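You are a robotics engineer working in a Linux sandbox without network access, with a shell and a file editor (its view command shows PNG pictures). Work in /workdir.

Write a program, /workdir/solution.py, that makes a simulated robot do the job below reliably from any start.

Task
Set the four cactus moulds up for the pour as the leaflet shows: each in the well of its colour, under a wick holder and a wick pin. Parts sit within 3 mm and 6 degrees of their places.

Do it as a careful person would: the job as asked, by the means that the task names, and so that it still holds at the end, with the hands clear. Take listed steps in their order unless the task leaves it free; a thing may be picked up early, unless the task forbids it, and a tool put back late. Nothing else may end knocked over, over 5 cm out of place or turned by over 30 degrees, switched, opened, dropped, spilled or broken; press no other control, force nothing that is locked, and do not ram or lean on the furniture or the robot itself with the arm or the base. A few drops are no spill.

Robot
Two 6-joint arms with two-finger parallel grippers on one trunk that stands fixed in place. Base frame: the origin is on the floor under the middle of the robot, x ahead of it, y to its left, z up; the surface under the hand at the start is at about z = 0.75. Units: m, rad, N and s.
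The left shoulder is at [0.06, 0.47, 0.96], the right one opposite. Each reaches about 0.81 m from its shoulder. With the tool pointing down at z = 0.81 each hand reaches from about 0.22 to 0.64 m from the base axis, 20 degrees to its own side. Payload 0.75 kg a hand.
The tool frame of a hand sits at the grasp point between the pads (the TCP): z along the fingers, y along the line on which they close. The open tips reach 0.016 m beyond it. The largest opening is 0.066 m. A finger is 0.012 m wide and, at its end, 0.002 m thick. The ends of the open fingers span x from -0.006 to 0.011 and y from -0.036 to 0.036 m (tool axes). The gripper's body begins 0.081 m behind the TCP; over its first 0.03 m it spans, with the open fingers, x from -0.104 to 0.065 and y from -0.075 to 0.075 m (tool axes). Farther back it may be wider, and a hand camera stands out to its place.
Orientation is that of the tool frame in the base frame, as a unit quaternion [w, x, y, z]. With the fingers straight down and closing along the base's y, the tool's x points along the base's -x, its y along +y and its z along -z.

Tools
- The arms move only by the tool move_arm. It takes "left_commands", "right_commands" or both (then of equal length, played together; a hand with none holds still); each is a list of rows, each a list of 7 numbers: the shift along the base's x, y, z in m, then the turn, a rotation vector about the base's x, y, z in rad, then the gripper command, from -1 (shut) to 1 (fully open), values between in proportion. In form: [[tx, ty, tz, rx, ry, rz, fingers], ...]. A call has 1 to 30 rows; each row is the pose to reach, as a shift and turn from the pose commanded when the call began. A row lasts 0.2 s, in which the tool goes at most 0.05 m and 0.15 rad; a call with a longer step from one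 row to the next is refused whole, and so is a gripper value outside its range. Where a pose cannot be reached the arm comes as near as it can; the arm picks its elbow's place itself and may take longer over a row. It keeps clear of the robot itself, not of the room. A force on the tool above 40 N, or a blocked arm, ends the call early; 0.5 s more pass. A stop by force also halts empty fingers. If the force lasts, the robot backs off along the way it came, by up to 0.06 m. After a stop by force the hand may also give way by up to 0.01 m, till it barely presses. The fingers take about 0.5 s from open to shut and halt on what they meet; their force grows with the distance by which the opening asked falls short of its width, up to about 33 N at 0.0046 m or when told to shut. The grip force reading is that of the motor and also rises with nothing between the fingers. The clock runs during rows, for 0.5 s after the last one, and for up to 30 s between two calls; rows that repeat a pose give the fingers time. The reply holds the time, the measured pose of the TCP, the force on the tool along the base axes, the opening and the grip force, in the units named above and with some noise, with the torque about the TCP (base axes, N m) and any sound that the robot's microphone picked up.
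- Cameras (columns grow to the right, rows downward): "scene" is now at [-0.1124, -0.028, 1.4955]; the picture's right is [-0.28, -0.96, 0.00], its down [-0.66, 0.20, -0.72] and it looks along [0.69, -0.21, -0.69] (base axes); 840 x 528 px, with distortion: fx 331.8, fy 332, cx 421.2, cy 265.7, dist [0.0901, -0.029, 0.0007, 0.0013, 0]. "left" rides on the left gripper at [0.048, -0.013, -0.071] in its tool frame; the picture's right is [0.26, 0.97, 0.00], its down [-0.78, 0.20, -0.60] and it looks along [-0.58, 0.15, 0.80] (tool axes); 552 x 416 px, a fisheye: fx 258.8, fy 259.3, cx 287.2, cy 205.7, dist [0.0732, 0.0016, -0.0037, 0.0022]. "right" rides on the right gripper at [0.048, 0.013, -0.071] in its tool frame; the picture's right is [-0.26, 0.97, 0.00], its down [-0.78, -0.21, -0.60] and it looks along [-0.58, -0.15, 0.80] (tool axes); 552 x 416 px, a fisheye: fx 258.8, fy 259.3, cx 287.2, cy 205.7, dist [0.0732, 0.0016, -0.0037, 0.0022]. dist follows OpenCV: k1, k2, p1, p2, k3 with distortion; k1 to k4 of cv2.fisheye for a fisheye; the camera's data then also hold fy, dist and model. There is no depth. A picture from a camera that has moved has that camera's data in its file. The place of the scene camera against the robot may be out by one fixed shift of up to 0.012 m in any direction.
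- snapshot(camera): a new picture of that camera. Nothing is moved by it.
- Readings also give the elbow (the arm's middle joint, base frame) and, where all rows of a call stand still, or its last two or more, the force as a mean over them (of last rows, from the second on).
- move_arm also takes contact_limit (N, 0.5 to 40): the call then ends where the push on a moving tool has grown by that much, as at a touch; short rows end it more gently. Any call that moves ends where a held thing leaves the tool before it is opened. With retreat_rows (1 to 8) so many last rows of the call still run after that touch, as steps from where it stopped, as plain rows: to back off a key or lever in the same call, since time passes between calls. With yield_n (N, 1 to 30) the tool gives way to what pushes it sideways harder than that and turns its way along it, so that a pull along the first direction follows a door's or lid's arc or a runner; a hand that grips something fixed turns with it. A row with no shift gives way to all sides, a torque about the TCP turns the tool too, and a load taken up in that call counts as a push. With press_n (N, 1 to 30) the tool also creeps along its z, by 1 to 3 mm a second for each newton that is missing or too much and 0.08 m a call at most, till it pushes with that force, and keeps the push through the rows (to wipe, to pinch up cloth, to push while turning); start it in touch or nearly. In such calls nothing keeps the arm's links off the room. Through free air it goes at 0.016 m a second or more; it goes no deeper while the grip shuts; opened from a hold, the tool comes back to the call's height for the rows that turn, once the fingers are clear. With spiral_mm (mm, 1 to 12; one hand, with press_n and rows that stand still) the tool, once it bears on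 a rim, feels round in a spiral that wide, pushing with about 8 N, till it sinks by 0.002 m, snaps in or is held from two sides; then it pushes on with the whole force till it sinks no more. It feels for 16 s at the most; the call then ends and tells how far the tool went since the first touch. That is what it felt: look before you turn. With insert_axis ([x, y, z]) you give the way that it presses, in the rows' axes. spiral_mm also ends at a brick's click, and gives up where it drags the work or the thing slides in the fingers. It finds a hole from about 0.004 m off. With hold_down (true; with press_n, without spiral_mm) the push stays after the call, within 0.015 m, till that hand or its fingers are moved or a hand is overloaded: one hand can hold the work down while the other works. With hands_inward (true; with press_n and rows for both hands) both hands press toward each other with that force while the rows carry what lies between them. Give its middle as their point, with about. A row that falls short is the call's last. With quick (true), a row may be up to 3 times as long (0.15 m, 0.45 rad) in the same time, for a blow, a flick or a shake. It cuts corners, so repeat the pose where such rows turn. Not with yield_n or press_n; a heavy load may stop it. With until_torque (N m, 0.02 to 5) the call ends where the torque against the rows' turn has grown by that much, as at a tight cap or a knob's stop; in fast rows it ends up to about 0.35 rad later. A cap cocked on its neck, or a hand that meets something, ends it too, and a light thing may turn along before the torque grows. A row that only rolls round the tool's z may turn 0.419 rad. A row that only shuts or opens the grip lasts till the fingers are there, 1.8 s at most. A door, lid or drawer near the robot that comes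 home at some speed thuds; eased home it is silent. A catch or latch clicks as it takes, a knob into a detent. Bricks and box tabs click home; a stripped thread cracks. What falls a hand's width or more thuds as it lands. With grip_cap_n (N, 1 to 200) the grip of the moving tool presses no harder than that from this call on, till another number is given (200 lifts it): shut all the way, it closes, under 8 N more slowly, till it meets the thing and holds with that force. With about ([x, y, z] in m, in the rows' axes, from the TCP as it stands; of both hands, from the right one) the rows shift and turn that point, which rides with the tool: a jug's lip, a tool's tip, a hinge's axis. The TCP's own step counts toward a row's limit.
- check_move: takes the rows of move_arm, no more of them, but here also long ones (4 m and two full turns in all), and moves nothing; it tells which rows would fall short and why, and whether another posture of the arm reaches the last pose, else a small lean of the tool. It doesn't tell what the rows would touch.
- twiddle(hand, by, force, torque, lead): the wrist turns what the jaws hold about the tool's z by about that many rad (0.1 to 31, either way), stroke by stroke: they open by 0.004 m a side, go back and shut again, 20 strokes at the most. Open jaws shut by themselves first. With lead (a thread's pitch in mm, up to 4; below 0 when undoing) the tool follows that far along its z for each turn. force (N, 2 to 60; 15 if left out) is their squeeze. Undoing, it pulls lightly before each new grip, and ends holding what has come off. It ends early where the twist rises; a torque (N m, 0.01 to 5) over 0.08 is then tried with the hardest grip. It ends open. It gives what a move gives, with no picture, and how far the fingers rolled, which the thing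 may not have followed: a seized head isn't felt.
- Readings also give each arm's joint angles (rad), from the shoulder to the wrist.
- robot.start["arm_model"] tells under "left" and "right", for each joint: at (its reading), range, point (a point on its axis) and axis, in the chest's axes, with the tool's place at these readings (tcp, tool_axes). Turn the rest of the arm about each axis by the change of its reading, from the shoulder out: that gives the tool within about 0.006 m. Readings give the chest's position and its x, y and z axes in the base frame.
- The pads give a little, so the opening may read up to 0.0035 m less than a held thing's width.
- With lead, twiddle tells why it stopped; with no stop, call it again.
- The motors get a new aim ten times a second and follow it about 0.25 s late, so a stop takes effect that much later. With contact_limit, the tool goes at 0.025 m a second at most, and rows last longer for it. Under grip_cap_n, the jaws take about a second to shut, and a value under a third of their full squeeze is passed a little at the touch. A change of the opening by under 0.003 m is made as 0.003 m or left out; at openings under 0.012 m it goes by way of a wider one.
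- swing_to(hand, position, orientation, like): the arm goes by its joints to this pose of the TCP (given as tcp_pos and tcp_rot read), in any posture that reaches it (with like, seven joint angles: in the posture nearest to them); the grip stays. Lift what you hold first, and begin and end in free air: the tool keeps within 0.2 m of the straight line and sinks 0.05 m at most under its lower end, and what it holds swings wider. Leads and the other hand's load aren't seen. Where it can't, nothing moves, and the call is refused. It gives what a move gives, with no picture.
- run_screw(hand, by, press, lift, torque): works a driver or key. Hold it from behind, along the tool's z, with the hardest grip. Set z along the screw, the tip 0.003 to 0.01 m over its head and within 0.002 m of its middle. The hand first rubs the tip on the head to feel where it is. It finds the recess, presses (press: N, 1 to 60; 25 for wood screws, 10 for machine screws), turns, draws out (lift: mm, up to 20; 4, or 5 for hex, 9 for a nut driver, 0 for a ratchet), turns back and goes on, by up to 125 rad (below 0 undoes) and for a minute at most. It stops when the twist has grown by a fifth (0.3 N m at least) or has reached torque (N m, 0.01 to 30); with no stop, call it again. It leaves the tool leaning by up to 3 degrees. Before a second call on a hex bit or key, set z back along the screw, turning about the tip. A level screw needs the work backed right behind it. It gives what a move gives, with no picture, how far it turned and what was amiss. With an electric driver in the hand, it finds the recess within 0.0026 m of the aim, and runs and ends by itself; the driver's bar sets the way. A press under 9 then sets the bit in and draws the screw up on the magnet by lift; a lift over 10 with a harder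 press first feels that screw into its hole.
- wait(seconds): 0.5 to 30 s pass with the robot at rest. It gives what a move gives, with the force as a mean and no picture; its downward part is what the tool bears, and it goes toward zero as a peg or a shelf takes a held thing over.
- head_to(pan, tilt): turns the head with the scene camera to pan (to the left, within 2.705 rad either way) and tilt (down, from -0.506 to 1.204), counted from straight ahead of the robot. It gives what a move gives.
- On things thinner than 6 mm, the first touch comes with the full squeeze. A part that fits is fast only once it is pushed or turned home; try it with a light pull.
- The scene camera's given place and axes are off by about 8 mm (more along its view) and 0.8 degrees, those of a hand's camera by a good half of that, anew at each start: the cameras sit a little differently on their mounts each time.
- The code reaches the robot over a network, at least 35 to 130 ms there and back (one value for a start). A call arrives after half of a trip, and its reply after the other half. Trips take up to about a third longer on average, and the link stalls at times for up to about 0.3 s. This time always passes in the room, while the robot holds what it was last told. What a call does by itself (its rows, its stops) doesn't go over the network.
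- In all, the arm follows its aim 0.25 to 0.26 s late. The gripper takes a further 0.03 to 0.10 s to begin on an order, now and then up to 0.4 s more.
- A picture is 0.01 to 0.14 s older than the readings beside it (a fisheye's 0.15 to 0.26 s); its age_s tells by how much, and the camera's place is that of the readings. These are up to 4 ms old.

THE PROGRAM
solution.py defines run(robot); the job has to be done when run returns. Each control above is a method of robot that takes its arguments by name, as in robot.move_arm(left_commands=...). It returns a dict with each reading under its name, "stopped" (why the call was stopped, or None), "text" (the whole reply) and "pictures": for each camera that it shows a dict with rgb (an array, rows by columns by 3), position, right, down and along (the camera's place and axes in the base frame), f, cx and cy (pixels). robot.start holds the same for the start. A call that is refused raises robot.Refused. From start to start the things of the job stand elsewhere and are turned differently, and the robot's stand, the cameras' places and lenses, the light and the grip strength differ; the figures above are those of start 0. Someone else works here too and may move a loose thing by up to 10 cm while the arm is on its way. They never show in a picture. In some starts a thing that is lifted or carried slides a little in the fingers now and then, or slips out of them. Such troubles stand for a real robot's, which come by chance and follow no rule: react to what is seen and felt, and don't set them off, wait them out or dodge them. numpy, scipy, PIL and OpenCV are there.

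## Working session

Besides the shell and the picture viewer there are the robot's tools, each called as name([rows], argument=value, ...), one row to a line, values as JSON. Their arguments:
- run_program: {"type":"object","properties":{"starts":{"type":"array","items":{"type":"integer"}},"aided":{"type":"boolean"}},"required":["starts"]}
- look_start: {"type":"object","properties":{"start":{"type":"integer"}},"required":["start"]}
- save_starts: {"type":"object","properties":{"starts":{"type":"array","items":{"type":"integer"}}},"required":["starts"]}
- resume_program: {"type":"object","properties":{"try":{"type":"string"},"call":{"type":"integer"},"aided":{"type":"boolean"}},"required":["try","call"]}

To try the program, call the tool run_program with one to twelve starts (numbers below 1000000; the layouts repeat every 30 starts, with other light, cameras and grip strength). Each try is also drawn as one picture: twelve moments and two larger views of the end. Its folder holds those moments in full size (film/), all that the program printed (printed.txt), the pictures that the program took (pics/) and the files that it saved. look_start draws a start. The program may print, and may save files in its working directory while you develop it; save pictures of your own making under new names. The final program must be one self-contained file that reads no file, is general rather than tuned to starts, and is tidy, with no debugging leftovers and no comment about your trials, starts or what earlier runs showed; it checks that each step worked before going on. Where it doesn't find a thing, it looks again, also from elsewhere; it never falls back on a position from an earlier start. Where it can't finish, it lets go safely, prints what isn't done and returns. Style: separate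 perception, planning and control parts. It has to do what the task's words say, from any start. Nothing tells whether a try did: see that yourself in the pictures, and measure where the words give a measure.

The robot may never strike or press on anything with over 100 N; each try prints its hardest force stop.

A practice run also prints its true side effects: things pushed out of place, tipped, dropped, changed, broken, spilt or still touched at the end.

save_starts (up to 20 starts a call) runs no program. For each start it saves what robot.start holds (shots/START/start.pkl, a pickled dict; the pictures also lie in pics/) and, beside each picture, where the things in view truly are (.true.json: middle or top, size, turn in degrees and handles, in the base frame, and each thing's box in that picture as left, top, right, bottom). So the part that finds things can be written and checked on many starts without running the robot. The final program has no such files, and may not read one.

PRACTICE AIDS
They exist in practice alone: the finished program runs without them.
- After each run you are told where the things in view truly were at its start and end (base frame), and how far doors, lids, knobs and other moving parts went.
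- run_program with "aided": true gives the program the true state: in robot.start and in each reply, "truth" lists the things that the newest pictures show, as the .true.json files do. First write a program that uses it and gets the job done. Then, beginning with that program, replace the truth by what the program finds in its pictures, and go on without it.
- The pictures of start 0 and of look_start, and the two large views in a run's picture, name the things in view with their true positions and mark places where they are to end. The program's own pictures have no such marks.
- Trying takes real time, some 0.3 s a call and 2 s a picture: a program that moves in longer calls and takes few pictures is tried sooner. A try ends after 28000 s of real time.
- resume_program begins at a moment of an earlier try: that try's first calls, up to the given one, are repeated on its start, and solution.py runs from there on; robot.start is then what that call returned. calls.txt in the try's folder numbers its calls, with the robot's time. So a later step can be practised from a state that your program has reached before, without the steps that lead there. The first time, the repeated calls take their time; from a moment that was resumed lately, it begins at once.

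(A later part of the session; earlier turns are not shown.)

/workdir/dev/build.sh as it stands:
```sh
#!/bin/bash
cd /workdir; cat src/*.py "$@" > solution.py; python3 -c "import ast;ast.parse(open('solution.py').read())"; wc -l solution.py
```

```bash
cd /workdir; cat src/60_*
```

```text
# ============================================================================= the job

class Job:
    HEAD_POSES = ((-0.15, 0.95), (0.3, 0.85), (-0.6, 0.85))     # pan and tilt
    PREPARATIONS, LEGS_PER_SEAT, INSPECTIONS, APPROACHES, SEARCHES = 3, 24, 5, 10, 3

    def __init__(self, robot):
        self.robot, self.scene = robot, Scene()
        self.eyes = Eyes(robot, self.scene)
        self.arms = [Arm(robot, side) for side in ("left", "right")]
        self.busy = None            # the arm that is out over the board
        self.last = None            # the part that was handled last
        self.searches = Counter()   # how often each lost part has been searched for in vain
        self.ready = False          # whether the kit is found and the arms are calibrated
        self.upset = False          # whether the last step went wrong

    @property
    def load(self):
        return self.busy and self.busy.load

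    # ---- getting about

    def park_pose(self, arm):
        return pose(DOWN, [0.3, np.copysign(0.52, arm.kinematics.shoulder[1]), 1.03])

    def use(self, arm):
        """Makes room for this arm."""
        if self.busy is not arm:
            self.park()
        self.busy = arm

    def park(self):
        """Draws the busy arm back; with a part in its hand it remains the busy one."""
        if self.busy:
            self.travel(self.busy, self.park_pose(self.busy))
            self.busy.swing(self.park_pose(self.busy))
            self.busy = self.busy if self.load else None

    def travel(self, arm, goal):
        for run in plan_route(self.scene, arm, goal):
            if len(run) > 1 or np.linalg.norm((run[0] - arm.tool)[:3, 3]) > 4 * MM:
                arm.follow(run)

    def go_to_see(self, point, distance, unlike=()):
        """Brings the hand that suits best to where it sees this point; gives its arm, or None if neither can."""
        views = [(*plan_view(self.scene, arm, point, distance, unlike), arm) for arm in self.arms]
        tool, cost, arm = min(views, key=lambda view: view[1] - (view[2] is self.busy))
        if not np.isfinite(cost):
            return None
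        self.use(arm)
        self.travel(arm, tool)
        arm.open(Fingers.WIDEST)
        return arm

    # ---- looking

    def look(self, arm, expected=None):
        """A look with a hand's camera, which has to show the kit, and the expected part, where they are believed to be."""
        sight = self.eyes.look(arm) or self.eyes.look(arm)
        if sight is None or self.scene.stand in sight.absent:
            raise Mishap(f"the {arm.side} camera doesn't show the kit where it should be")
        missed = [body for body in self.scene.parts if body in sight.absent or body is expected and sight.shares.get(body, 0) < 0.5]
        for part in missed:
            self.scene.lose(part)
        if missed:
            raise Mishap("a part isn't where it was")
        return sight

    def wide_sights(self, part):
        """Looks in which a lost part may show: at its last place, from the head, then all over the board and round it."""
        points = list(flat_grid(self.scene.board.at, (0.07, 0.4), 0.133))
        if part.at is not None:
            last = transform(part.at, part.shape.middle)
            points = [last, None] + sorted(points, key=lambda point: np.linalg.norm(point - last))
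        for point in points:
            if point is None:
                self.park()
                sight = self.eyes.survey()
            else:
                arm = self.go_to_see(point, 0.22)
                sight = arm and self.eyes.look(arm)
            if sight:
                yield sight

    def examine(self, part, point):
        """Looks at a point from close by and from two sides; tells whether that has found a lost part."""
        sights = []
        for _ in range(2):
            arm = self.go_to_see(point, 0.16, [sight.camera[:3, 3] for sight in sights])
            if arm is None:
                return False
            sights.append(self.look(arm))
        return self.scene.find(part, sights)

    def search(self, part):
        """Searches for a lost part till a close look has found it, or there is nowhere else to look."""
        tried = []
        for sight in self.wide_sights(part):
            for point in self.scene.hints(part, sight):
                if all(np.linalg.norm(point - other) > 25 * MM for other in tried):
                    tried.append(point)
                    if self.examine(part, point):
                        self.searches[part] = 0
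                        return self.scene.accept(part)
        self.searches[part] += 1

    def inspect(self):
        """Looks at every well from close by, with empty hands; a part that isn't seated after all is a mishap."""
        self.set_down()
        for colour in COLOURS:
            arm = self.go_to_see(transform(self.scene.seat_pose(Seat(Holder, colour)), Z * 10 * MM), 0.15)
            if arm is not None:
                shares = self.look(arm).shares
                for seat, part in list(self.scene.seated.items()):
                    if seat.colour == colour and shares.get(part, 1) < 0.35:
                        self.scene.lose(part)
                        raise Mishap(f"the {colour} well isn't as it was left")

    # ---- getting ready

    def prepare(self):
        for arm in self.arms:
            arm.swing(self.park_pose(arm))
        self.busy = None
        for pan, tilt in self.HEAD_POSES:
            self.robot.head_to(pan=pan, tilt=tilt)
            sight = self.eyes.survey()
            if sight:
                break
        else:
            raise Mishap("the stand isn't to be seen")
        for part in list(self.scene.lost):
            if self.scene.find(part, [sight]) and (not upright(part.at) or self.scene.accept(part)):
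                self.scene.lose(part)       # such a pose has to be borne out from close by
        for arm in self.arms[::-1]:
            self.calibrate(arm)

    def calibrate(self, arm):
        """Learns afresh where the arm truly is, from a wide view of the kit."""
        self.use(arm)
        side, mount = np.sign(arm.kinematics.shoulder[1]), arm.calibration.mount
        for x, y in ((-0.06, 0.16), (-0.1, 0.1), (-0.03, 0.22), (-0.12, 0.2), (-0.04, 0.06)):
            arm.calibration = Calibration(arm.kinematics, mount)
            tool, cost = plan_view(self.scene, arm, transform(self.scene.stand.at, [x, side * y, 0.02]), 0.22)
            if np.isfinite(cost):
                self.travel(arm, tool)
                view = self.eyes.picture(arm.side)
                sight = (self.ready or self.eyes.find_mount(arm, view)) and self.eyes.look(arm, view)
                if sight and min(sight.shares.get(self.scene.stand, 0), sight.shares.get(self.scene.board, 1) + 0.1) > 0.65:
                    return
        raise Mishap(f"the {arm.side} camera can't be matched to the kit")

    # ---- picking up

    def pick(self, part, leg):
        arm, grasp, shape, handling = leg.arm, leg.grasp, part.shape, HANDLING[type(part.shape)]
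        self.use(arm)
        self.travel(arm, shifted(part.at @ grasp, Z * 45 * MM))
        arm.open(leg.opening)
        self.look(arm, part)
        if self.scene.accept(part):
            return
        arm.move(shifted(part.at @ grasp, Z * 17 * MM))
        self.look(arm, part)
        for attempt in range(4):
            arm.move(part.at @ grasp, gently=True)
            self.look(arm)
            error = (arm.tool - part.at @ grasp)[:3, 3] / (1 + 0.25 * attempt)
            if np.linalg.norm(error[:2]) < 2 * MM and abs(error[2]) < 1.4 * MM:
                break
            arm.move(shifted(part.at @ grasp, Z * 8 * MM))
        else:
            raise Mishap("the hand doesn't come to the part")
        arm.shut(handling.grip)
        if not max(leg.width - 7 * MM, arm.EMPTY) < arm.width < leg.width + 3 * MM:
            arm.open(leg.opening)
            self.scene.lose(part)
            raise Mishap("the grasp missed")
        at = inverse(arm.tool) @ part.at
        at[1, 3] -= transform(at @ grasp, Fingers.TIP)[1]       # the fingers have centred it
        arm.load, part.at = Load(part, at, arm.width), None
        if not isinstance(shape, Pin) and self.look(arm).shares[arm.load] > 0.55:
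            self.eyes.gauge_load(arm, arm.load.origin)
        axis = arm.load.origin[:3, 2]
        out = axis if isinstance(shape, Pin) and 5 * DEG < angle_between(axis, Z) < 50 * DEG else Z
        arm.move(within_reach(arm, shifted(arm.tool, out * (handling.entry + 12 * MM))), gently=True, free=False)
        self.look(arm)

    def fetch(self, seat):
        """Picks up a part for this seat; gives the pose at which to put it down for another grasp, if it needs one."""
        scene = self.scene
        for part in list(scene.lost):
            needed = part in scene.suited(seat) and set(scene.suited(seat)) <= set(scene.lost)
            if self.searches[part] < (self.SEARCHES if needed else 1):
                self.search(part)
        if seat in scene.seated:
            return None
        goal = scene.seat_pose(seat)
        parts = [part for part in scene.suited(seat) if part not in scene.lost]
        for part in sorted(parts, key=lambda part: (part is not self.last, np.linalg.norm((part.at - goal)[:3, 3]))):
            leg = plan_leg(scene, self.arms, part, goal)
            if leg is not None:
                self.last = part
                self.pick(part, leg)
                return leg.stop
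        for part in parts:
            scene.lose(part)
        raise Mishap("no part for it can be found and grasped")

    # ---- putting down

    def place(self, arm, where, entry):
        """Lowers the held part to the pose where(), which it enters at that height, and lets it go.

        It goes down by stages.  Where it isn't lined up, or catches, it rises for a new approach.
        """
        load, shape = arm.load, arm.load.shape
        before, inside = HANDLING[type(shape)].play
        stages = [(entry + 3 * MM, before), (entry - 6 * MM, inside)] if entry else []

        def lower(height, play=np.inf):
            """Tells whether the part has come down to this height, lined up within play."""
            arm.move(shifted(where() @ option, Z * height) @ inverse(load.at), gently=True, free=height > entry + 2.5 * MM)
            if height < entry:
                self.scene.jostle()
            if self.look(arm).shares[load] < 0.3:
                raise Mishap("the held part doesn't show where it should")
            sideways, upward, tilt = misfit(shape, arm.tool @ load.at, where())
            return sideways < play and upward < height + 2.7 * MM and tilt < 3 * DEG

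        for attempt in range(self.APPROACHES):
            plan = plan_placing(self.scene, arm, [where()], entry)
            if plan is None:
                raise Mishap("the part has come to sit too badly in the fingers")
            _, option, gap = plan
            above = shifted(where() @ option, Z * (entry + 22 * MM)) @ inverse(load.at)
            if attempt == 0 or np.linalg.norm(change_between(arm.tool, above)[:3]) > 15 * DEG:
                self.travel(arm, above)
            self.look(arm)
            lower(entry + 9 * MM + gap * (not entry))
            if all(lower(height, play * (1 + 0.1 * attempt)) for height, play in stages):
                gap = (plan_placing(self.scene, arm, [where()], entry) or plan)[2]
                if lower(gap):
                    return self.release(arm, where() @ option)
            upward = misfit(shape, arm.tool @ load.at, where())[1]
            arm.move(within_reach(arm, shifted(arm.tool, Z * (entry + 16 * MM - upward))), gently=True, free=False)
        raise Mishap("the part doesn't go in")

    def release(self, arm, goal):
        """Lets the held part go over the goal pose, draws back and sees where it has come to rest."""
        part, arm.load = arm.load.part, None
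        part.at, part.doubt = goal, level_doubt(goal, [1.5, 1.5, 3], [1.5, 1.5, 1.5])
        arm.open(part.shape.WIDTH + RELEASE_ROOM)
        arm.move(within_reach(arm, shifted(arm.tool, Z * 30 * MM)), gently=True)
        sight = self.look(arm, part)
        if not self.scene.accept(part):
            self.scene.settle(part, sight)

    def set_down(self, stop=None):
        """Puts the held part down: at the stop, or else back where it was, or else on any free place."""
        arm, load, scene = self.busy, self.load, self.scene
        if load is None:
            return
        free = free_places(scene, load.shape, room(scene), rests(load.shape)[:2])
        free = sorted(free, key=lambda at: np.linalg.norm((at - arm.tool)[:2, 3]))
        back = [load.origin] if load.tries < 3 and angle_between(load.origin[:3, 2], Z) < 3 * DEG else []
        for places in ([] if stop is None else [stop], back, free[:len(free) // 4], free):
            sunk = len(places) == 1 and room(scene).depth(places[0][None], np.vstack(load.shape.pieces), 0)[0] > 5 * MM
            entry = HANDLING[type(load.shape)].entry * sunk
            plan = plan_placing(scene, arm, places, entry)
            if plan is not None:
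                return self.place(arm, lambda: plan[0], entry)
        raise Mishap("there is nowhere to put the part down")

    def let_go(self):
        """The last resort: lowers the held part to just over whatever lies under it, and opens the hand."""
        arm = self.busy
        if arm.load:
            lift = lift_needed(room(self.scene), arm.tool[None], arm.width, 2 * MM, arm.load)[0]
            arm.move(shifted(arm.tool, Z * min(lift, 0)), gently=True, free=False)
            self.give_up_load(arm)
            arm.open(Fingers.WIDEST)

    def give_up_load(self, arm):
        """Counts the part that was in this hand as lost, last seen on whatever lies under the hand."""
        part, at, arm.load = arm.load.part, arm.tool @ arm.load.at, None
        part.at = shifted(at, Z * room(self.scene).depth(at[None], part.shape.points, 0)[0])
        self.scene.lose(part)

    # ---- the whole of it

    def advance(self, seat):
        """Brings a part one leg nearer to this seat."""
        stop = None if self.load else self.fetch(seat)
        arm, entry = self.busy, HANDLING[seat.kind].entry
        if self.load:
            arm.load.tries += 1
            if (stop is None and arm.load.tries < 3 and arm.load.part in self.scene.suited(seat)
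                    and plan_placing(self.scene, arm, [self.scene.seat_pose(seat)], entry)):
                self.place(arm, lambda: self.scene.seat_pose(seat), entry)
            elif arm.load.tries < 6:
                self.set_down(stop)
            else:
                self.let_go()

    def recover(self):
        """After a mishap: draws the hand up and finds out how things stand."""
        scene, arm, sight = self.scene, self.busy, None
        scene.jostle()
        if arm:
            if arm.dropped:
                self.give_up_load(arm)
            arm.move(plan_rise(scene, arm, 0 if arm.load else 30 * MM), gently=True, free=False)
            arm.swing(arm.aim)
            if not arm.load:
                arm.open(Fingers.WIDEST)
            sight = self.eyes.look(arm)
        if sight is None or scene.stand in sight.absent:
            self.park()
            self.eyes.survey()
        if arm and sight is None:
            self.calibrate(arm)

    def attempt(self, step, *arguments):
        """Takes a step, after clearing up if the last one went wrong; tells whether it went well."""
        try:
            if self.upset and self.ready:
                self.recover()
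            self.upset = False
            step(*arguments)
        except Exception as trouble:
            print(f"{step.__name__}: {trouble}")
            self.upset = True
        return not self.upset

    def next_seat(self, legs):
        return next((seat for seat in SEATS if seat not in self.scene.seated and legs[seat] < self.LEGS_PER_SEAT
                     and all(other in self.scene.seated for other in below(seat))), None)

    def work(self):
        """Fills the seats in their order, as far as it can, and inspects them; tells whether the inspection went well."""
        self.ready = any(self.attempt(self.prepare) for _ in range(self.PREPARATIONS))
        legs = Counter()
        while self.ready and legs[None] < self.INSPECTIONS:
            seat = self.next_seat(legs)
            legs[seat] += 1
            if seat is not None:
                self.attempt(self.advance, seat)
            elif self.attempt(self.inspect) and self.next_seat(legs) is None:
                return True
        return False

    def finish(self, inspected):
        """Leaves the hands empty and clear, and tells what isn't done."""
        for step in (self.set_down, self.set_down, self.let_go):
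            if self.load:
                self.attempt(step)
        if not any(self.attempt(self.park) for _ in range(2)):
            print("not done: the hands are not drawn back")
        for seat in SEATS:
            if seat not in self.scene.seated:
                print(f"not done: the {seat.kind.__name__.lower()} at the {seat.colour} well")
        if not inspected:
            print("not done: the last check of the wells")


def run(robot):
    job = Job(robot)
    job.finish(job.work())
```

```bash
cd /workdir; cat src/35_* src/40_*; cat dev/hook.py dev/x5.py dev/an.py dev/t10.py
```

```text
class Calibration:
    """Takes an arm's readings to the true poses of its tool and camera.

    A Kalman filter learns from every picture an offset of each joint, a shift of the whole arm,
    and a small slack of the tool that holds only near the present posture.
    """
    OFFSETS, SHIFT, SLACK = np.array([20, 25, 30, 55, 40, 55]) * 1e-3, np.array([15, 15, 6]) * MM, spread(0.25, 0.9)

    def __init__(self, kinematics, mount):
        self.kinematics, self.mount = kinematics, mount
        self.state = np.zeros(15)
        self.doubt = block_diag(np.diag(self.OFFSETS ** 2), np.diag(self.SHIFT ** 2), self.SLACK)

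    def model(self, joints):
        """The tool's true pose, and how it changes with the state."""
        T, jacobian = self.kinematics.forward(joints + self.state[:6])
        slope = np.hstack([jacobian, np.vstack([np.zeros((3, 3)), T[:3, :3].T]), np.eye(6)])
        return nudged(shifted(T, self.state[6:9]), self.state[9:]), slope

    def tool(self, joints):
        return self.model(joints)[0]

    def tool_doubt(self, joints):
        slope = self.model(joints)[1]
        return slope @ self.doubt @ slope.T

    def camera(self, joints):
        return self.tool(joints) @ self.mount, reframed(self.tool_doubt(joints), inverse(self.mount))

    def nominal(self, tools):
        return pose(None, -self.state[6:9]) @ tools @ inverse(nudged(np.eye(4), self.state[9:]))

    def postures(self, tools):
        joints, stretch = self.kinematics.postures(self.nominal(tools))
        return joints - self.state[:6], stretch

    def joints(self, tool, near):
        """The readings at which the tool truly has this pose, or None."""
        joints = self.kinematics.solve(self.nominal(tool), near + self.state[:6])
        return None if joints is None else joints - self.state[:6]

    def moved(self, change):
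        keep = np.r_[np.ones(9), np.full(6, np.exp(-np.linalg.norm(change) / 0.5))]
        self.state *= keep
        self.doubt *= np.outer(keep, keep)
        self.loosen((1 - keep[-1] ** 2) * self.SLACK + spread(0.03, 0.12))

    def loosen(self, doubt):
        self.doubt[9:, 9:] += doubt

    def learn(self, joints, camera, doubt):
        """Takes in the camera's pose and covariance after a fit that had this filter as its prior."""
        for _ in range(3):
            tool, slope = self.model(joints)
            gain = self.doubt @ slope.T @ np.linalg.inv(slope @ self.doubt @ slope.T)
            self.state += gain @ change_between(tool, camera @ inverse(self.mount))
        self.doubt -= gain @ (slope @ self.doubt @ slope.T - reframed(doubt, self.mount)) @ gain.T
        self.loosen(spread(0.05, 0.15))


class Eyes:
    """Takes pictures, and keeps the scene, the arms' calibrations and the held part's pose true to them."""

    def __init__(self, robot, scene):
        self.robot, self.scene = robot, scene
        self.head = None            # the head camera's true pose, once it has found the stand

    def picture(self, camera):
        return View(self.robot.snapshot(camera=camera)["pictures"][camera])

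    def survey(self):
        """A look from the head, which finds the stand anew if it has moved; None if the stand doesn't show."""
        scene, view = self.scene, self.picture("scene")
        if self.head is None:
            self.head = camera = scene.find_stand(view, view.read, HEAD_DOUBT)
        else:
            kit = fit(view, self.head, STILL_DOUBT, scene.placed())
            moved = min(share_matched([one]) for one in kit.bodies[:2]) < 0.45
            camera = scene.find_stand(view, self.head, STILL_DOUBT) if moved else kit.camera
        if camera is None:
            return None
        bodies = scene.placed()
        for body, one in zip(bodies[2:], fit(view, camera, None, bodies).bodies[2:]):
            if one.sought >= 20 and one.matched < 0.3 * one.sought and body not in scene.seated.values():
                scene.lose(body)
        return Sight(view, camera)

    def find_mount(self, arm, view):
        """Finds how the camera sits on the hand, from where the fingers show.  Tells whether it could."""
        result = locate_camera(view, arm.calibration.mount, spread(0.35, 4), [Body(Fingers(arm.width), np.eye(4))])
        if share_matched(result.bodies) < 0.6:
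            return False
        arm.calibration.mount = result.camera
        return True

    def look(self, arm, view=None):
        """A look with a hand's camera; None if the picture doesn't show where that camera is."""
        view = view or self.picture(arm.side)
        calibration, bodies = arm.calibration, self.scene.placed()
        fingers = Body(Fingers(arm.width), inverse(calibration.mount))
        riders = [fingers] + carried([arm.load] if arm.load else [], fingers.at)
        camera, doubt = calibration.camera(arm.joints)
        result = fit(view, camera, doubt, bodies, riders)
        if share_matched(result.bodies) < 0.68 and sum(one.sought for one in result.bodies) > 30:
            extra = spread(0.7, 3)
            wide = locate_camera(view, camera, doubt + extra, bodies, riders)
            if (share_matched(wide.bodies) > share_matched(result.bodies) + 0.05
                    and share_matched(wide.bodies[:2]) > share_matched(result.bodies[:2]) - 0.15):
                calibration.loosen(reframed(extra, calibration.mount))
                result = fit(view, camera, doubt + extra, bodies, riders, {"camera": wide.camera}, (2.5, 1.5, 1.5))
        if (share_matched(result.bodies) < 0.45 and share_matched(result.bodies[:2]) < 0.7
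                and sum(one.sought for one in result.bodies) > 30):
            return None
        calibration.learn(arm.joints, result.camera, result.doubt)
        shares, absent = {}, []
        for body, one in zip(bodies, result.bodies):
            if one.sought >= 12:
                shares[body] = one.matched / one.sought
                if body.doubt is not None and shares[body] > 0.5:
                    body.at, body.doubt = one.at, one.doubt + level_doubt(one.at, [0.01, 0.01, 0.2], [0.3, 0.3, 0.01])
                elif one.sought >= (30 if isinstance(body.shape, Pin) else 60) and shares[body] < 0.2:
                    absent.append(body)
        self.scene.follow_stand()
        if arm.load:
            shares[arm.load] = self.follow_load(arm, view, result.camera, fingers)
        return Sight(view, result.camera, riders, shares, absent)

    def follow_load(self, arm, view, camera, fingers):
        """Measures how the held part sits between the fingers, and gives the share of its edges that matched.

        It counts as having slid only where that fits the picture clearly better.  Sunk out of sight, it isn't judged.
        """
        load, mount = arm.load, arm.calibration.mount
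        shape, seen = load.shape, load.bias @ load.at
        blockers = [fingers] + carried(self.scene.placed(), inverse(camera))
        pinch = inverse(load.at) @ pose(None, Fingers.TIP - Z * 5 * MM)
        steady = load.doubt + reframed(spread([0.1, 0.3, 0.1], [0.15, 0.05, 0.15]), pinch)
        result = fit(view, mount, None, [Body(shape, seen, steady)], blockers, None, (3, 2, 1.5, 1.5)).bodies[0]
        if result.sought < 25:
            return 1
        loose = steady + reframed(spread([0.1, 10, 0.1], [4, 0.05, 4]), pinch)
        if isinstance(shape, Mould):
            loose += spread([1, 1, 6], [0.5, 0.5, 0])
        elif isinstance(shape, Holder):
            loose += spread([4, 0, 0.3], [0, 0.3, 0])
        slid = locate_body(view, mount, Body(shape, seen, loose), blockers)
        if isinstance(shape, Pin) and slid.score > result.score + 2:
            slid = locate_swung(view, mount, Body(shape, slid.at), pose(inverse(slid.at)[:3, :3], shape.middle), blockers)
        if slid.score > result.score + 2 + 0.04 * result.sought:
            result = slid
        if share_matched([result]) > 0.45:
            load.at, load.doubt = inverse(load.bias) @ result.at, result.doubt
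        return share_matched([result])

    def gauge_load(self, arm, resting):
        """Learns the bias of the last look at a held part that still has the height and tilt of this resting pose.

        One picture tells a part's distance and tilt less exactly than its support does.
        """
        load, tool = arm.load, arm.tool
        seen, eye = tool @ load.at, transform(tool, arm.calibration.mount[:3, 3])
        ray = transform(seen, load.shape.middle) - eye
        middle = eye + ray * (transform(resting, load.shape.middle) - eye)[2] / ray[2]
        R = turn(np.cross(seen[:3, 2], resting[:3, 2])) @ seen[:3, :3]
        if np.linalg.norm(middle - eye - ray) < 4 * MM and angle_between(seen[:3, 2], resting[:3, 2]) < 3 * DEG:
            at = inverse(tool) @ pose(R, middle - R @ load.shape.middle)
            load.at, load.bias = at, load.at @ inverse(at)


# ============================================================================ planning

class Kinematics:
    """One arm's chain of six joints, from the robot's own model of it."""
    USED = [0, 1, 3, 4, 5, 6]           # the third of the seven joint readings is a dummy

    def __init__(self, model, chest):
        self.home, self.limits = np.array(model["at"])[self.USED], np.array(model["range"])[self.USED]
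        self.points = transform(chest, np.array(model["point"])[self.USED])
        self.axes = unit(np.array(model["axis"])[self.USED]) @ chest[:3, :3].T
        self.tool = chest @ pose(Rotation.from_matrix(np.array(model["tool_axes"]).T).as_matrix(), model["tcp"])
        self.shoulder, elbow, wrist = self.points[[1, 2, 4]]
        self.upper, self.fore = np.linalg.norm(elbow - self.shoulder), np.linalg.norm(wrist - elbow)
        self.wrist = transform(inverse(self.tool), wrist)
        forearm = unit(wrist - elbow)
        self.signs = np.sign([self.axes[0] @ Z, 1, 1, self.axes[3] @ forearm, 1, self.axes[5] @ self.tool[:3, 2]])
        self.zero = self.home - self.signs * self.angles(self.tool[None])[0][0]

    def forward(self, joints):
        """The tool's pose, and how it changes with each joint."""
        T, points, axes = np.eye(4), np.empty((6, 3)), np.empty((6, 3))
        for k in range(6):
            points[k], axes[k] = T[:3, :3] @ self.points[k] + T[:3, 3], T[:3, :3] @ self.axes[k]
            R = turn(self.axes[k] * (joints[k] - self.home[k]))
            T = T @ pose(R, self.points[k] - R @ self.points[k])
        T = T @ self.tool
        return T, np.vstack([(axes @ T[:3, :3]).T, (np.cross(axes, T[:3, 3] - points) @ T[:3, :3]).T])

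    def solve(self, target, near):
        """The joints near these that give the target pose, or None."""
        joints = np.array(near, float)
        for _ in range(40):
            T, jacobian = self.forward(joints)
            error = change_between(T, target)
            if np.abs(error).max() < 2e-6:
                return joints
            step = np.linalg.solve(jacobian.T @ jacobian + 1e-7 * np.eye(6), jacobian.T @ error)
            joints += step * min(1, 0.3 / np.abs(step).max())
        return None

    def angles(self, tools):
        """The angles of an ideal arm, elbow up, for many tool poses, and the distance from shoulder to wrist."""
        way = tools[:, :3, :3] @ self.wrist + tools[:, :3, 3] - self.shoulder
        reach = np.linalg.norm(way, axis=1)
        cosine = (reach ** 2 - self.upper ** 2 - self.fore ** 2) / (2 * self.upper * self.fore)
        bend = np.arccos(np.clip(cosine, -1, 1))
        waist = np.arctan2(way[:, 1], way[:, 0])
        pitch = -np.arcsin(way[:, 2] / reach) - np.arctan2(self.fore * np.sin(bend), self.upper + self.fore * np.cos(bend))
        forearm = Rotation.from_euler("ZY", np.stack([waist, pitch + bend], 1)).as_matrix()
        hand = forearm.transpose(0, 2, 1) @ tools[:, :3, :3] @ np.array([Z, Y, -X]).T
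        wrist = [np.arctan2(hand[:, 1, 0], -hand[:, 2, 0]), np.arccos(np.clip(hand[:, 0, 0], -1, 1)),
                 np.arctan2(hand[:, 0, 1], hand[:, 0, 2])]
        return np.stack([waist, pitch, bend] + wrist, 1), reach

    def postures(self, tools):
        """Rough joints for many tool poses, and the share of the arm's length that each needs."""
        angles, reach = self.angles(tools)
        return self.zero + self.signs * angles, reach / (self.upper + self.fore)

    def levers(self, joints):
        """How far the upper arm, the forearm and the hand each stand out sideways, as a share of their length."""
        _, pitch, bend, roll, nod, _ = (joints - self.zero) * self.signs
        return np.array([np.cos(pitch), np.cos(pitch + bend),
                         np.cos(pitch + bend) * np.cos(nod) - np.sin(pitch + bend) * np.sin(nod) * np.cos(roll)])


# ---- development hook
import pickle, time, traceback
_LOG = []
_run = run


class _Spy:
    def __init__(self, robot):
        self._robot, self.start, self.Refused, self.n, self.truth = robot, robot.start, robot.Refused, 0, None

    def __getattr__(self, name):
        f = getattr(self._robot, name)

        def call(**kw):
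            r = f(**kw)
            self.n += 1
            e = {k: v for k, v in r.items() if k not in ("pictures", "arm_model")}
            if name == "snapshot":
                e["pic"] = {k: v for k, v in r["pictures"][kw["camera"]].items() if k != "rgb"}
            _LOG.append(dict(ev="call", n=self.n, name=name, kw=kw, reply=e))
            return r
        return call


def _state(b):
    return None if b is None else (None if b.at is None else b.at.copy(), None if b.doubt is None else b.doubt.copy())


def _wrap(cls, name, before=None, after=None):
    f = getattr(cls, name)

    def g(self, *a, **k):
        e = dict(ev=name, n0=_SPY.n)
        if before:
            e.update(before(self, *a, **k))
        _LOG.append(e)
        t = time.process_time()
        try:
            r = f(self, *a, **k)
        except Exception as x:
            e["error"] = repr(x)
            if not isinstance(x, Mishap) and not hasattr(x, "noted"):
                x.noted = True
                _LOG.append(dict(ev="mishap", n=_SPY.n, text=traceback.format_exc()[-900:]))
            raise
        finally:
            e["n"], e["cpu"] = _SPY.n, time.process_time() - t
        if after:
            e.update(after(self, r, *a, **k))
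        return r
    g.__name__ = name
    setattr(cls, name, g)


def _all(scene):
    return [scene.board, scene.stand] + scene.parts


def _scene(s):
    B = _all(s)
    return dict(bodies=[_state(b) for b in B], lost=[B.index(b) for b in s.lost], seated={(k.kind.__name__, k.colour): B.index(b) for k, b in s.seated.items()})


def _pre_look(self, arm, *a, **k):
    c = arm.calibration
    return dict(side=arm.side, joints=arm.joints.copy(), width=arm.width, mount=c.mount.copy(), prior=c.camera(arm.joints), bodies0=[_state(b) for b in _all(self.scene)],
                lost=[_all(self.scene).index(b) for b in self.scene.lost], load0=_state(arm.load), squash=arm.load and getattr(arm.load.shape, 'points', None), held=_all(self.scene).index(arm.load.part) if arm.load else None)


def _post_look(self, r, arm, *a, **k):
    B = _all(self.scene)
    return dict(camera=r and r.camera, tool=arm.tool, bodies=[_state(b) for b in B], load=_state(arm.load), cal=arm.calibration.state.copy(), bias=arm.load and arm.load.bias,
                shares=r and {(B.index(b) if b in B else "load"): s for b, s in r.shares.items()})


_wrap(Eyes, "look", _pre_look, _post_look)
_wrap(Arm, "follow", lambda s, tools, gently=False, free=True: dict(side=s.side, start=s.tool, target=list(tools)[-1], gently=gently, free=free, q0=s.joints.copy()),
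      lambda s, r, *a, **k: dict(tool=s.tool, aim=s.aim.copy(), corr=s.softness.correction.copy(), drag=s.softness.way.copy(), q=s.joints.copy()))
_wrap(Job, "pick", lambda s, part, leg: dict(side=leg.arm.side, part=_all(s.scene).index(part), at=part.at.copy(), grasp=leg.grasp, opening=leg.opening))
_wrap(Job, "place", lambda s, arm, where, *a, **k: dict(side=arm.side, goal=where()))
_wrap(Job, "advance", lambda s, seat: dict(seat=(seat.kind.__name__, seat.colour)))
_wrap(Scene, "hints", lambda s, part, *a: dict(part=_all(s).index(part)), lambda s, r, *a: dict(points=r))
_wrap(Scene, "find", lambda s, part, *a, **k: dict(part=_all(s).index(part), state=_scene(s)), lambda s, r, part, *a, **k: dict(found=part not in s.lost, at=_state(part)))
_wrap(Scene, "accept", lambda s, part: dict(part=_all(s).index(part), at=inverse(s.stand.at) @ part.at), lambda s, r, part: dict(ok=r))
_wrap(Job, "recover")
_wrap(Job, "prepare")
_wrap(Job, "set_down")
_wrap(Job, "park")
_wrap(Job, "examine", lambda s, part, point: dict(point=point))
_wrap(Job, "calibrate")
_wrap(Job, "inspect")
_wrap(Job, "search")
_wrap(Eyes, "survey", None, lambda s, r: dict(ok=r is not None, camera=r and r.camera, head=s.head, bodies=[_state(b) for b in _all(s.scene)]))
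_wrap(Eyes, "find_mount", None, lambda s, r, arm, view: dict(ok=r, mount=arm.calibration.mount))
_mishap_init = Mishap.__init__


def _noted(self, *a):
    _LOG.append(dict(ev="mishap", n=_SPY.n, text=a[0]))
    _mishap_init(self, *a)


Mishap.__init__ = _noted


def run(robot):
    global _SPY
    _SPY = _Spy(robot)
    _LOG.append(dict(ev="start", truth=robot.start.get("truth"), model=robot.start["arm_model"]))
    t = time.process_time()
    import builtins
    said = []

    def short(*a):
        text = " ".join(map(str, a))
        said.append(text)
        if len(said) <= 14 or text.startswith("not done"):
            builtins.print(_SPY.n, text[:70].replace("the ", ""))
    globals()["print"] = short
    try:
        _run(_SPY)
    except Exception:
        builtins.print(traceback.format_exc()[-600:])
    builtins.print("calls", _SPY.n, "cpu %.0f" % (time.process_time() - t), "mishaps", sum(e["ev"] == "mishap" for e in _LOG))
    pickle.dump(_LOG, open("log.pkl", "wb"))


# ---- experiment: each mould slips out once on its way to the well
SEATS[:] = SEATS[:4]
Job.LEGS_PER_SEAT, Job.SEARCHES, Job.INSPECTIONS = 7, 1, 1
below = lambda seat: []


class _Dropper:
    def __init__(self, robot):
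        self._r, self.start, self.Refused = robot, robot.start, robot.Refused
        self.rng = np.random.default_rng(int(abs(robot.start["right_tcp_pos"][0]) * 1e4 + abs(robot.start["left_force"][0]) * 1e3))
        self.goal, self.done = None, []

    def __getattr__(self, name):
        return getattr(self._r, name)

    def move_arm(self, **kw):
        job = self.job
        key = "left_commands" if "left_commands" in kw else "right_commands"
        rows = np.array(kw[key])
        if self.goal is None or not job.load:
            return self._r.move_arm(**kw)
        arm = job.busy
        near = np.linalg.norm((transform(arm.tool, arm.load.at[:3, 3]) + rows[:, :3] - self.goal)[:, :2], axis=1) < self.within
        if not near.any() or np.ptp(rows[:, :2], axis=0).max() < 0.01:
            return self._r.move_arm(**kw)
        k = near.argmax()
        rows = np.vstack([rows, rows[-1:], rows[-1:], rows[-1:]])[:min(k + 3, 30)]
        rows[min(k, 27):, 6] = 1
        self.goal = None
        self._r.move_arm(**{key: rows.tolist()})
        reply = self._r.wait(seconds=0.5)
        aim = pose(turn(rows[-1, 3:6]) @ arm.aim[:3, :3], arm.aim[:3, 3] + rows[-1, :3])
        now = arm.read_pose(reply)
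        row = [*(now - aim)[:3, 3], *turn_vector(now[:3, :3] @ aim[:3, :3].T), -1]
        reply = dict(self._r.move_arm(**{key: [row] * 6}))
        reply["stopped"] = "DROP"
        return reply


_place = Job.place


def _marking(self, arm, where, entry):
    robot = self.robot
    if entry and arm.load.part not in robot.done:
        robot.done.append(arm.load.part)
        robot.goal, robot.within = where()[:3, 3], robot.rng.uniform(0.015, 0.14)
    return _place(self, arm, where, entry)


Job.place = _marking


def run(robot):
    robot = _Dropper(robot)
    robot.job = job = Job(robot)
    job.finish(job.work())
import os
exec(open('/workdir/dev/lib.py').read())
NAMES=['board','stand','Mpu','Mye','Mbl','Mpi','H0','H1','H2','H3','P0','P1','P2','P3']
def rundir(a): return sorted(glob.glob(f'/workdir/runs/{a}*'))[0]
def load(a):
    d=rundir(a); L=pickle.load(open(d+'/log.pkl','rb')); return d,L
def shapes():
    s=Scene(); return [b.shape for b in [s.board,s.stand]+s.parts]
SH=shapes()
def calls(L): return {e['n']:e for e in L if e['ev']=='call'}
def viewof(d,C,n):
    while C[n]['name']!='snapshot': n-=1
    c=C[n]; F=sorted((f for f in glob.glob(d+'/pics/*.png') if '/000_' not in f),key=lambda f:int(f.split('/')[-1].split('_')[0])); ns=[k for k in sorted(C) if C[k]['name']=='snapshot']; f=F[ns.index(n)-len(ns)]
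    return View(dict(c['reply']['pic'],rgb=cv2.imread(f)[...,::-1]))
def heldshape(e):
    s=SH[e['held']]
    return s.squeezed(e['load0'][0][1,:3],e["width"]+.0021) if isinstance(s,Mould) else s
def drawlook(d,C,e,scale=1.5):
    v=viewof(d,C,e['n']); cam=e['camera'] if e.get('camera') is not None else e['prior'][0]
    B=[Body(s,b[0]) for k,(s,b) in enumerate(zip(SH,e['bodies'])) if b[0] is not None and k not in e.get('lost',())]; tool=cam@inverse(e['mount'])
    if e['load']: B.append(Body(heldshape(e),tool@(e['bias'] if e.get('bias') is not None else np.eye(4))@e['load'][0]))
    return overlay(v,cam,B,[Body(Fingers(e['width']),tool)],scale)
def f1(v): return '['+' '.join('%.1f'%x for x in np.ravel(v))+']'
def truthof(C,e,T):
    tr=C[e['n']]['reply'].get('truth')
    if not tr: return None
    S=[t for t in tr if t['name']=='mould stand'] or [t for c in C.values() for t in c['reply'].get('truth',[]) if t['name']=='mould stand']; S=np.array([*S[0]['centre'][:2],.759])
    sh=SH[e['held']]; m=transform(inverse(e['bodies'][1][0])@T,[0,0,sh.HEIGHT/2]); key={Mould:'cactus mould',Holder:'holder',Pin:'pin'}[type(sh)]
    c=[(np.linalg.norm(np.array(t['centre'])-S-m),k) for k,t in enumerate(tr) if t['name'].endswith(key)]
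    if not c: return None
    t=tr[min(c)[1]]; return (m-(np.array(t['centre'])-S))*1e3,t['tilt']
def show(a,n0=0,n1=1e9):
    d,L=load(a); C=calls(L); goal=None
    for e in L:
        n=e.get('n0',e.get('n',0))
        if e['ev']=='look' and e.get('bodies'): ST=e['bodies'][1][0]
        if e['ev']=='place': goal=inverse(ST)@e['goal']
        if not n0<=n<=n1: continue
        ev=e['ev']
        if ev=='follow':
            if 'tool' not in e: print(n,'follow',e.get('error')); continue
            r=C[e['n']]['reply']; h=e['side']
            print(e['n'],' mv',h[0],'g' if e['gently'] else ' ','F' if e['free'] else ' ',f1((e['target']-e['start'])[:3,3]*1e3),'err',f1((e['tool']-e['target'])[:3,3]*1e3),'%.1f°'%(np.linalg.norm(change_between(e['tool'],e['target'])[:3])/DEG),'w %.1f'%(r[h+'_gripper_width']*1e3),'F',f1(r[h+'_force']))
        elif ev=='look':
            if e.get('camera') is None: print(e['n'],'LOOK FAILED'); continue
            t0=e['prior'][0]@inverse(e['mount']); s=' '.join('%s:%d'%(k if k=='load' else NAMES[k],100*v) for k,v in e['shares'].items() if k in(0,1,'load') or v<0.6)
            x=''
            if e['load']:
                T=e['tool']@e['load'][0]; x='dload '+f1(change_between(e['load0'][0],e['load'][0])*SC)
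                st=e['bodies'][1][0]; Tl=inverse(st)@T; x='dload '+f1(change_between(inverse(e['load0'][0]),inverse(e['load'][0]))*SC)
                if goal is not None: x+=' togoal '+f1((Tl-goal)[:3,3]*1e3)+' tilt %.1f'%(angle_between(T[:3,2],Z)/DEG)
                tr=truthof(C,e,T)
                if tr: x+=' E'+f1(tr[0])+' t%d'%tr[1]
            print(e['n'],'look',f1((e['tool']-t0)[:3,3]*1e3),'%.1f°'%(np.linalg.norm(change_between(e['tool'],t0)[:3])/DEG),s,x)
        elif ev=='call':
            if e['name'] not in('move_arm','snapshot') or e['reply'].get('stopped'): print(n,e['name'],e['reply'].get('stopped'))
            elif 'grip_cap_n' in e['kw']: h='left' if 'left_commands' in e['kw'] else 'right'; print(n,'shut w %.1f f %.1f'%(e['reply'][h+'_gripper_width']*1e3,e['reply'][h+'_gripper_force']))
        elif ev=='mishap': print(n,'MISHAP',e['text'])
        elif ev=='advance': print('=====',e['seat']); goal=None
        elif ev=='pick': print('--- pick',NAMES[e['part']],e['side'],f1(e['at'][:3,3]*1e3),'lean %d'%(np.arccos(-(e['at']@e['grasp'])[2,2])/DEG))
        elif ev=='place': print('--- place',f1(goal[:3,3]*1e3))
        elif ev=='find' and n>6: print(n,'find',NAMES[e['part']],e.get('found'),e.get('found') and f1(e['at'][0][:3,3]*1e3)+f1(e['at'][0][:3,2]*10))
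        elif ev=='accept':
            if abs(e['at'][0,3])<.02 and abs(e['at'][1,3])<.14: print(n,'accept',NAMES[e['part']],e['ok'],f1(e['at'][:3,3]*1e3),'tilt %.1f'%(angle_between(e['at'][:3,2],Z)/DEG))
        elif ev in('recover','inspect','search','survey','examine','calibrate','set_down'): print(n,'#',ev,e.get('ok',''))
        elif ev=='find_mount': print(n,'mount',e['ok'],f1(e['mount'][:3,3]*1e3))
def pics(a,ns,cols=2,scale=1.5,out='v/a.png',raw=False):
    d,L=load(a); C=calls(L); ims=[]
    for n in ns:
        e=[e for e in L if e['ev']=='look' and e['n']==n]
        ims.append(drawlook(d,C,e[0],scale) if e and not raw else dots(viewof(d,C,n),[],scale))
    mont(ims,'/workdir/'+out,cols,1,ns)
if __name__=='__main__':
    a=sys.argv
    if a[1]=='show': show(a[2],*map(int,a[3:]))
    if a[1] in('pics','raw'): pics(a[2],list(map(int,a[5:])),int(a[3]),float(a[4]),raw=a[1]=='raw')
# why a tilted mould's unturned option is impossible
exec(open('/workdir/dev/an.py').read().split('\nif __name__')[0])
class R: pass
def restore(d,L,e):
    r=R(); r.start=pickle.load(open('/workdir/shots/0/start.pkl','rb')); r.start['arm_model']=L[0]['model']
    j=Job(r); sc=j.scene
    for b,s in zip([sc.board,sc.stand]+sc.parts,e['bodies']): b.at,b.doubt=s
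    sc.lost=[([sc.board,sc.stand]+sc.parts)[k] for k in e['lost']]
    arm=j.arms[e['side']=='right']; arm.calibration.state=e['cal'].copy(); arm.joints=e['joints']; arm.width=e['width']
    if e['load']: arm.load=Load(([sc.board,sc.stand]+sc.parts)[e['held']],e['load'][0],e['width'])
    return j,arm
if __name__=='__main__':
  for a in sys.argv[1:]:
    d,L=load(a); last=None
    for p in [e for e in L if e['ev']=='place' and abs(e['goal'][2,3]-.767)<.002]:
        for e in [x for x in L if x['ev']=='look' and p['n0']<=x['n']<=p['n'] and x.get('load') and x.get('camera') is not None]:
            j,arm=restore(d,L,e); tool=shifted(p['goal'],Z*.0012)@inverse(arm.load.at); lean=np.arctan2(-tool[2,0],-tool[2,2])/DEG
            if last is not None and abs(lean-last)<2.5: continue
            last=lean
            q,st=arm.calibration.postures(tool[None]); ri=arm.calibration.postures(shifted(tool,Z*(CARRY_HEIGHT-.767))[None])[1]; r2=arm.calibration.postures(shifted(tool,Z*.04)[None])[1]
            print(a,e['n'],NAMES[e['held']],arm.side,'lean %.0f stretch %.3f risen %.3f r40 %.3f'%(lean,st[0],ri[0],r2[0]),f1(q),'lift %.1f'%(lift_needed(room(j.scene),tool[None],.058)[0]*1e3),'cost %.1f'%strain(arm,tool[None],room(j.scene),.058,CARRY_HEIGHT-.767)[0])
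```

```bash
cd /workdir; export OMP_NUM_THREADS=1; dev/build.sh; for s in 330 331 334; do echo "=== $s"; python3 dev/drops.py 028_start$s | cut -c1-170 | head -70; done
```

```text
2128 solution.py
=== 330
6 # calibrate
10 pick Mpu left tilt 0 lean 8
21 # set_down
21 place [-107.9 74.4 0.0] tilt 0
30 pick Mpu right tilt 0 lean 7
46 place [0.0 -120.0 8.0] tilt 0
51 MISHAP the right arm stopped: DROP
58   hints Mpu right [-29.2 -75.9 42.9]
64   find Mpu [-28.5 -75.5 42.1]t0 z-71 x0 | M[-29.0 -75.0 42.0]t0 y-89
64 pick Mpu right tilt 0 lean 7
75 place [0.0 -120.0 8.0] tilt 0
100 pick Mye left tilt 0 lean 7
114 # set_down
114 place [-108.4 73.9 0.2] tilt 0
125 pick Mye right tilt 0 lean 7
141 place [0.0 -40.0 8.0] tilt 0
146 MISHAP the right arm stopped: DROP
153   hints Mye right [-118.5 23.6 25.1]
163   find Mye [-118.2 22.8 25.5]t89 z55 x144 | M[-118.0 23.0 25.0]t90 y-35
163 pick Mye right tilt 90 lean 7
182 # set_down
182 place [-118.0 56.6 25.5] tilt 90
191 pick Mye left tilt 89 lean 36
201 MISHAP a part isn't where it was
210   hints Mye left [-107.6 73.5 25.2]
219   find Mye [-107.1 73.9 24.2]t90 z60 x152 | M[-107.0 74.0 25.0]t90 y-30
219 pick Mye left tilt 90 lean 37
231 # set_down
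231 place [-140.5 170.3 0.5] tilt 0
244 MISHAP a part isn't where it was
252   hints Mye left [-141.9 170.2 20.5] [-141.9 172.2 24.5]
262   find Mye - | M[-141.0 170.0 20.0]t180 y37
266   hints Mye scene [-143.8 170.1 25.5] [-140.8 170.1 20.5]
270   hints Mye left [-140.6 169.1 21.5]
273   hints Mye left [-0.1 -39.5 26.8]
285   find Mye - 
290   hints Mye right
293   hints Mye right
299   hints Mye left
303   hints Mye left
308   hints Mye left
313   hints Mye left
317   hints Mye left
324   hints Mye right
329   hints Mye right [0.5 -40.6 27.8]
334   hints Mye right
339   hints Mye right
344   hints Mye right
344 MISHAP no part for it can be found and grasped
348 MISHAP no part for it can be found and grasped
352 pick Mbl left tilt 0 lean 16
366 place [0.0 40.0 8.0] tilt 0
371 MISHAP the left arm stopped: DROP
379   hints Mbl left
382   hints Mbl scene [-77.1 214.8 26.5] [-63.1 220.9 25.5]
390   find Mbl [-60.9 218.4 25.8]t89 z103 x-167 | M[-60.0 218.0 25.0]t90 y-166 M[-141.0 170.0 20.0]t180 y37
390 pick Mbl left tilt 90 lean 37
403 place [0.0 40.0 8.0] tilt 0
439 pick Mpi left tilt 0 lean 7
452 place [0.0 120.0 8.0] tilt 0
457 MISHAP the left arm stopped: DROP
464   hints Mpi left [8.4 203.7 20.2]
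473   find Mpi [8.8 203.6 20.2]t0 z-40 x-3 | M[9.0 203.0 20.0]t0 y-93 M[-141.0 170.0 20.0]t180 y37
473 pick Mpi left tilt 0 lean 8
486 place [0.0 120.0 8.0] tilt 0
507 # inspect
507 # set_down
=== 331
6 # calibrate
10 pick Mpu left tilt 0 lean 7
13 MISHAP a part isn't where it was
20   hints Mpu left [-151.3 156.8 20] [48.8 -64.2 69]
27   find Mpu [-151.5 155.9 20.6]t1 z12 x-2 | M[-151.0 157.0 20.0]t0 y-93
27 pick Mpu right tilt 1 lean 14
48 place [0.0 -120.0 8.0] tilt 0
53 MISHAP the right arm stopped: DROP
60   hints Mpu right [-111 -3.1 25]
69   find Mpu [83.2 -166.7 47.9]t168 z-96 x-178 | M[-111.0 -3.0 25.0]t90 y-144
69 MISHAP no part for it can be found and grasped
76   hints Mpu right
79   hints Mpu scene [55.9 -136.9 80] [63.9 -135.9 80] [53.9 -131.9 85]
85   find Mpu - 
89   hints Mpu right
92   hints Mpu right
95   hints Mpu right
98   hints Mpu right
101   hints Mpu right
104   hints Mpu right
107   hints Mpu right [-110.5 -3.2 25.1] [-111.5 -2.2 25.1] [38 -144.7 74.9]
116   find Mpu [81.6 -165.5 48.0]t171 z-118 x178 
116 MISHAP no part for it can be found and grasped
123   hints Mpu right
126   hints Mpu scene [57 -136.2 79.9] [64 -136.2 79.9] [55 -131.2 85.9]
132   find Mpu - 
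136   hints Mpu right
139   hints Mpu right
142   hints Mpu right
145   hints Mpu right
148   hints Mpu right
151   hints Mpu right
154   hints Mpu right [-110.5 -2.4 25.2] [-110.5 -3.4 25.2] [39 -148 74.9]
163   find Mpu [81.4 -159.2 47.4]t10 z30 x0 
163 MISHAP no part for it can be found and grasped
170   hints Mpu right
173   hints Mpu scene [57 -136.2 79.9] [61 -138.2 85.9] [64 -136.2 79.8]
179   find Mpu - 
183   hints Mpu right
186   hints Mpu right
189   hints Mpu right
192   hints Mpu right
195   hints Mpu right
198   hints Mpu right
201   hints Mpu right [-110.4 -2.4 25.3] [-111.4 -2.4 25.3]
210   find Mpu [83.6 -160.1 48.2]t12 z2 x0 
210 MISHAP no part for it can be found and grasped
217   hints Mpu right
220   hints Mpu scene [57 -136.3 79.8] [-110.3 -1.6 26.3] [61 -138.3 85.8]
226   find Mpu - 
236   find Mpu - 
239   hints Mpu right
242   hints Mpu right
245   hints Mpu right
248   hints Mpu right
251   hints Mpu right
254   hints Mpu right
257   hints Mpu right [-110.5 -2.4 25.3]
260   hints Mpu right
263   hints Mpu right
268   hints Mpu right
274   hints Mpu left
277   hints Mpu left
280   hints Mpu left
283   hints Mpu left
283 MISHAP no part for it can be found and grasped
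287 pick Mye left tilt 0 lean 7
302 # set_down
302 place [-108.2 74.6 0.4] tilt 0
313 pick Mye right tilt 1 lean 7
=== 334
6 # calibrate
11 pick Mpu right tilt 0 lean 15
26 place [0.0 -120.0 8.0] tilt 0
31 MISHAP the right arm stopped: DROP
38   hints Mpu right [-7.6 -47.3 47] [-13.5 -53.4 69] [-3.6 -44.2 42]
44   find Mpu - | M[0.0 -39.0 37.0]t70 y-44
47   hints Mpu scene [63.2 -111.5 79.9] [57.3 -123.5 79.9] [60.2 -110.5 79.9]
53   find Mpu - 
57   hints Mpu right
60   hints Mpu right [-5.6 -40.2 42]
63   hints Mpu right [64 -160.2 41.9] [70 -159.1 41.9] [-4.5 -42.1 42]
73   find Mpu - 
78   hints Mpu right [38.5 -141.6 73.9]
84   find Mpu [-0.2 -43.3 40.1]t99 z-50 x136 
84 MISHAP no part for it can be found and grasped
92   hints Mpu right [-5.7 -44.4 46.9]
98   find Mpu - 
101   hints Mpu scene [63.2 -112.7 79.8] [62.4 -130.7 75.8] [57.3 -123.8 79.8]
107   find Mpu - 
112   hints Mpu right [-4.6 -40.3 41.9]
115   hints Mpu right [-0.5 -46.3 46.9]
118   hints Mpu right [38.7 -138.6 73.8]
124   find Mpu [0.1 -47.3 43.4]t85 z124 x132 
124 pick Mpu right tilt 85 lean 25
129 MISHAP a part isn't where it was
136   hints Mpu right [-4.8 -45.2 47.9] [-3.8 -43.2 41.9]
142   find Mpu - 
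145   hints Mpu scene [62.1 -111.6 79.8] [61.3 -127.6 73.7] [63.3 -126.6 79.7]
151   find Mpu - 
156   hints Mpu right [-8.6 -41.3 44.9]
159   hints Mpu right
162   hints Mpu right [70.5 -198.2 41.6] [38.8 -145.6 74.7] [51.9 -153.4 68.7]
172   find Mpu - 
179   find Mpu [0.7 -47.6 43.2]t86 z122 x132 
179 pick Mpu right tilt 86 lean 10
184 MISHAP a part isn't where it was
191   hints Mpu right [-4.7 -44.3 46.8] [-2.8 -43.3 41.8]
197   find Mpu - 
200   hints Mpu scene [62.2 -111.8 79.7] [64.4 -131.7 75.7] [62.4 -126.8 79.7]
206   find Mpu - 
211   hints Mpu right [-4.7 -40.3 41.8]
214   hints Mpu right [-0.4 -46.3 46.8]
217   hints Mpu right [37.8 -138.6 74.6]
223   find Mpu [-1.5 -48.8 47.1]t80 z130 x131 
223 pick Mpu right tilt 81 lean 43
226 MISHAP a part isn't where it was
233   hints Mpu right [-4.6 -45.3 47.8] [-2.7 -43.3 41.8]
240   find Mpu - 
243   hints Mpu scene [65.2 -112.7 80.6] [58.3 -123.8 79.6] [54.2 -109.8 85.6]
249   find Mpu - 
254   hints Mpu right [-5.5 -40.2 41.8]
257   hints Mpu right [3.6 -44.1 46.8]
260   hints Mpu right [38.8 -138.6 74.6] [61.3 -177.3 46.5]
266   find Mpu [-1.0 -49.7 47.9]t99 z-44 x150 
266 pick Mpu right tilt 98 lean 21
270 MISHAP a part isn't where it was
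277   hints Mpu right [-4.7 -44.3 47.8] [-2.7 -43.2 41.8]
283   find Mpu - 
286   hints Mpu scene [62.2 -111.7 80.6] [53.4 -126.8 73.6] [63.4 -126.7 80.6]
292   find Mpu - 
297   hints Mpu right
300   hints Mpu right
303   hints Mpu right [38.8 -138.6 73.6]
309   find Mpu [0.9 -47.2 41.9]t92 z-55 x162 
309 MISHAP no part for it can be found and grasped
317   hints Mpu right [-5.6 -44.3 47.7] [-2.6 -43.3 41.7]
323   find Mpu - 
326   hints Mpu scene [63.3 -113.7 80.5] [63.4 -126.7 80.5] [62.4 -127.7 73.5]
332   find Mpu - 
337   hints Mpu right [-8.5 -41.4 44.7]
```

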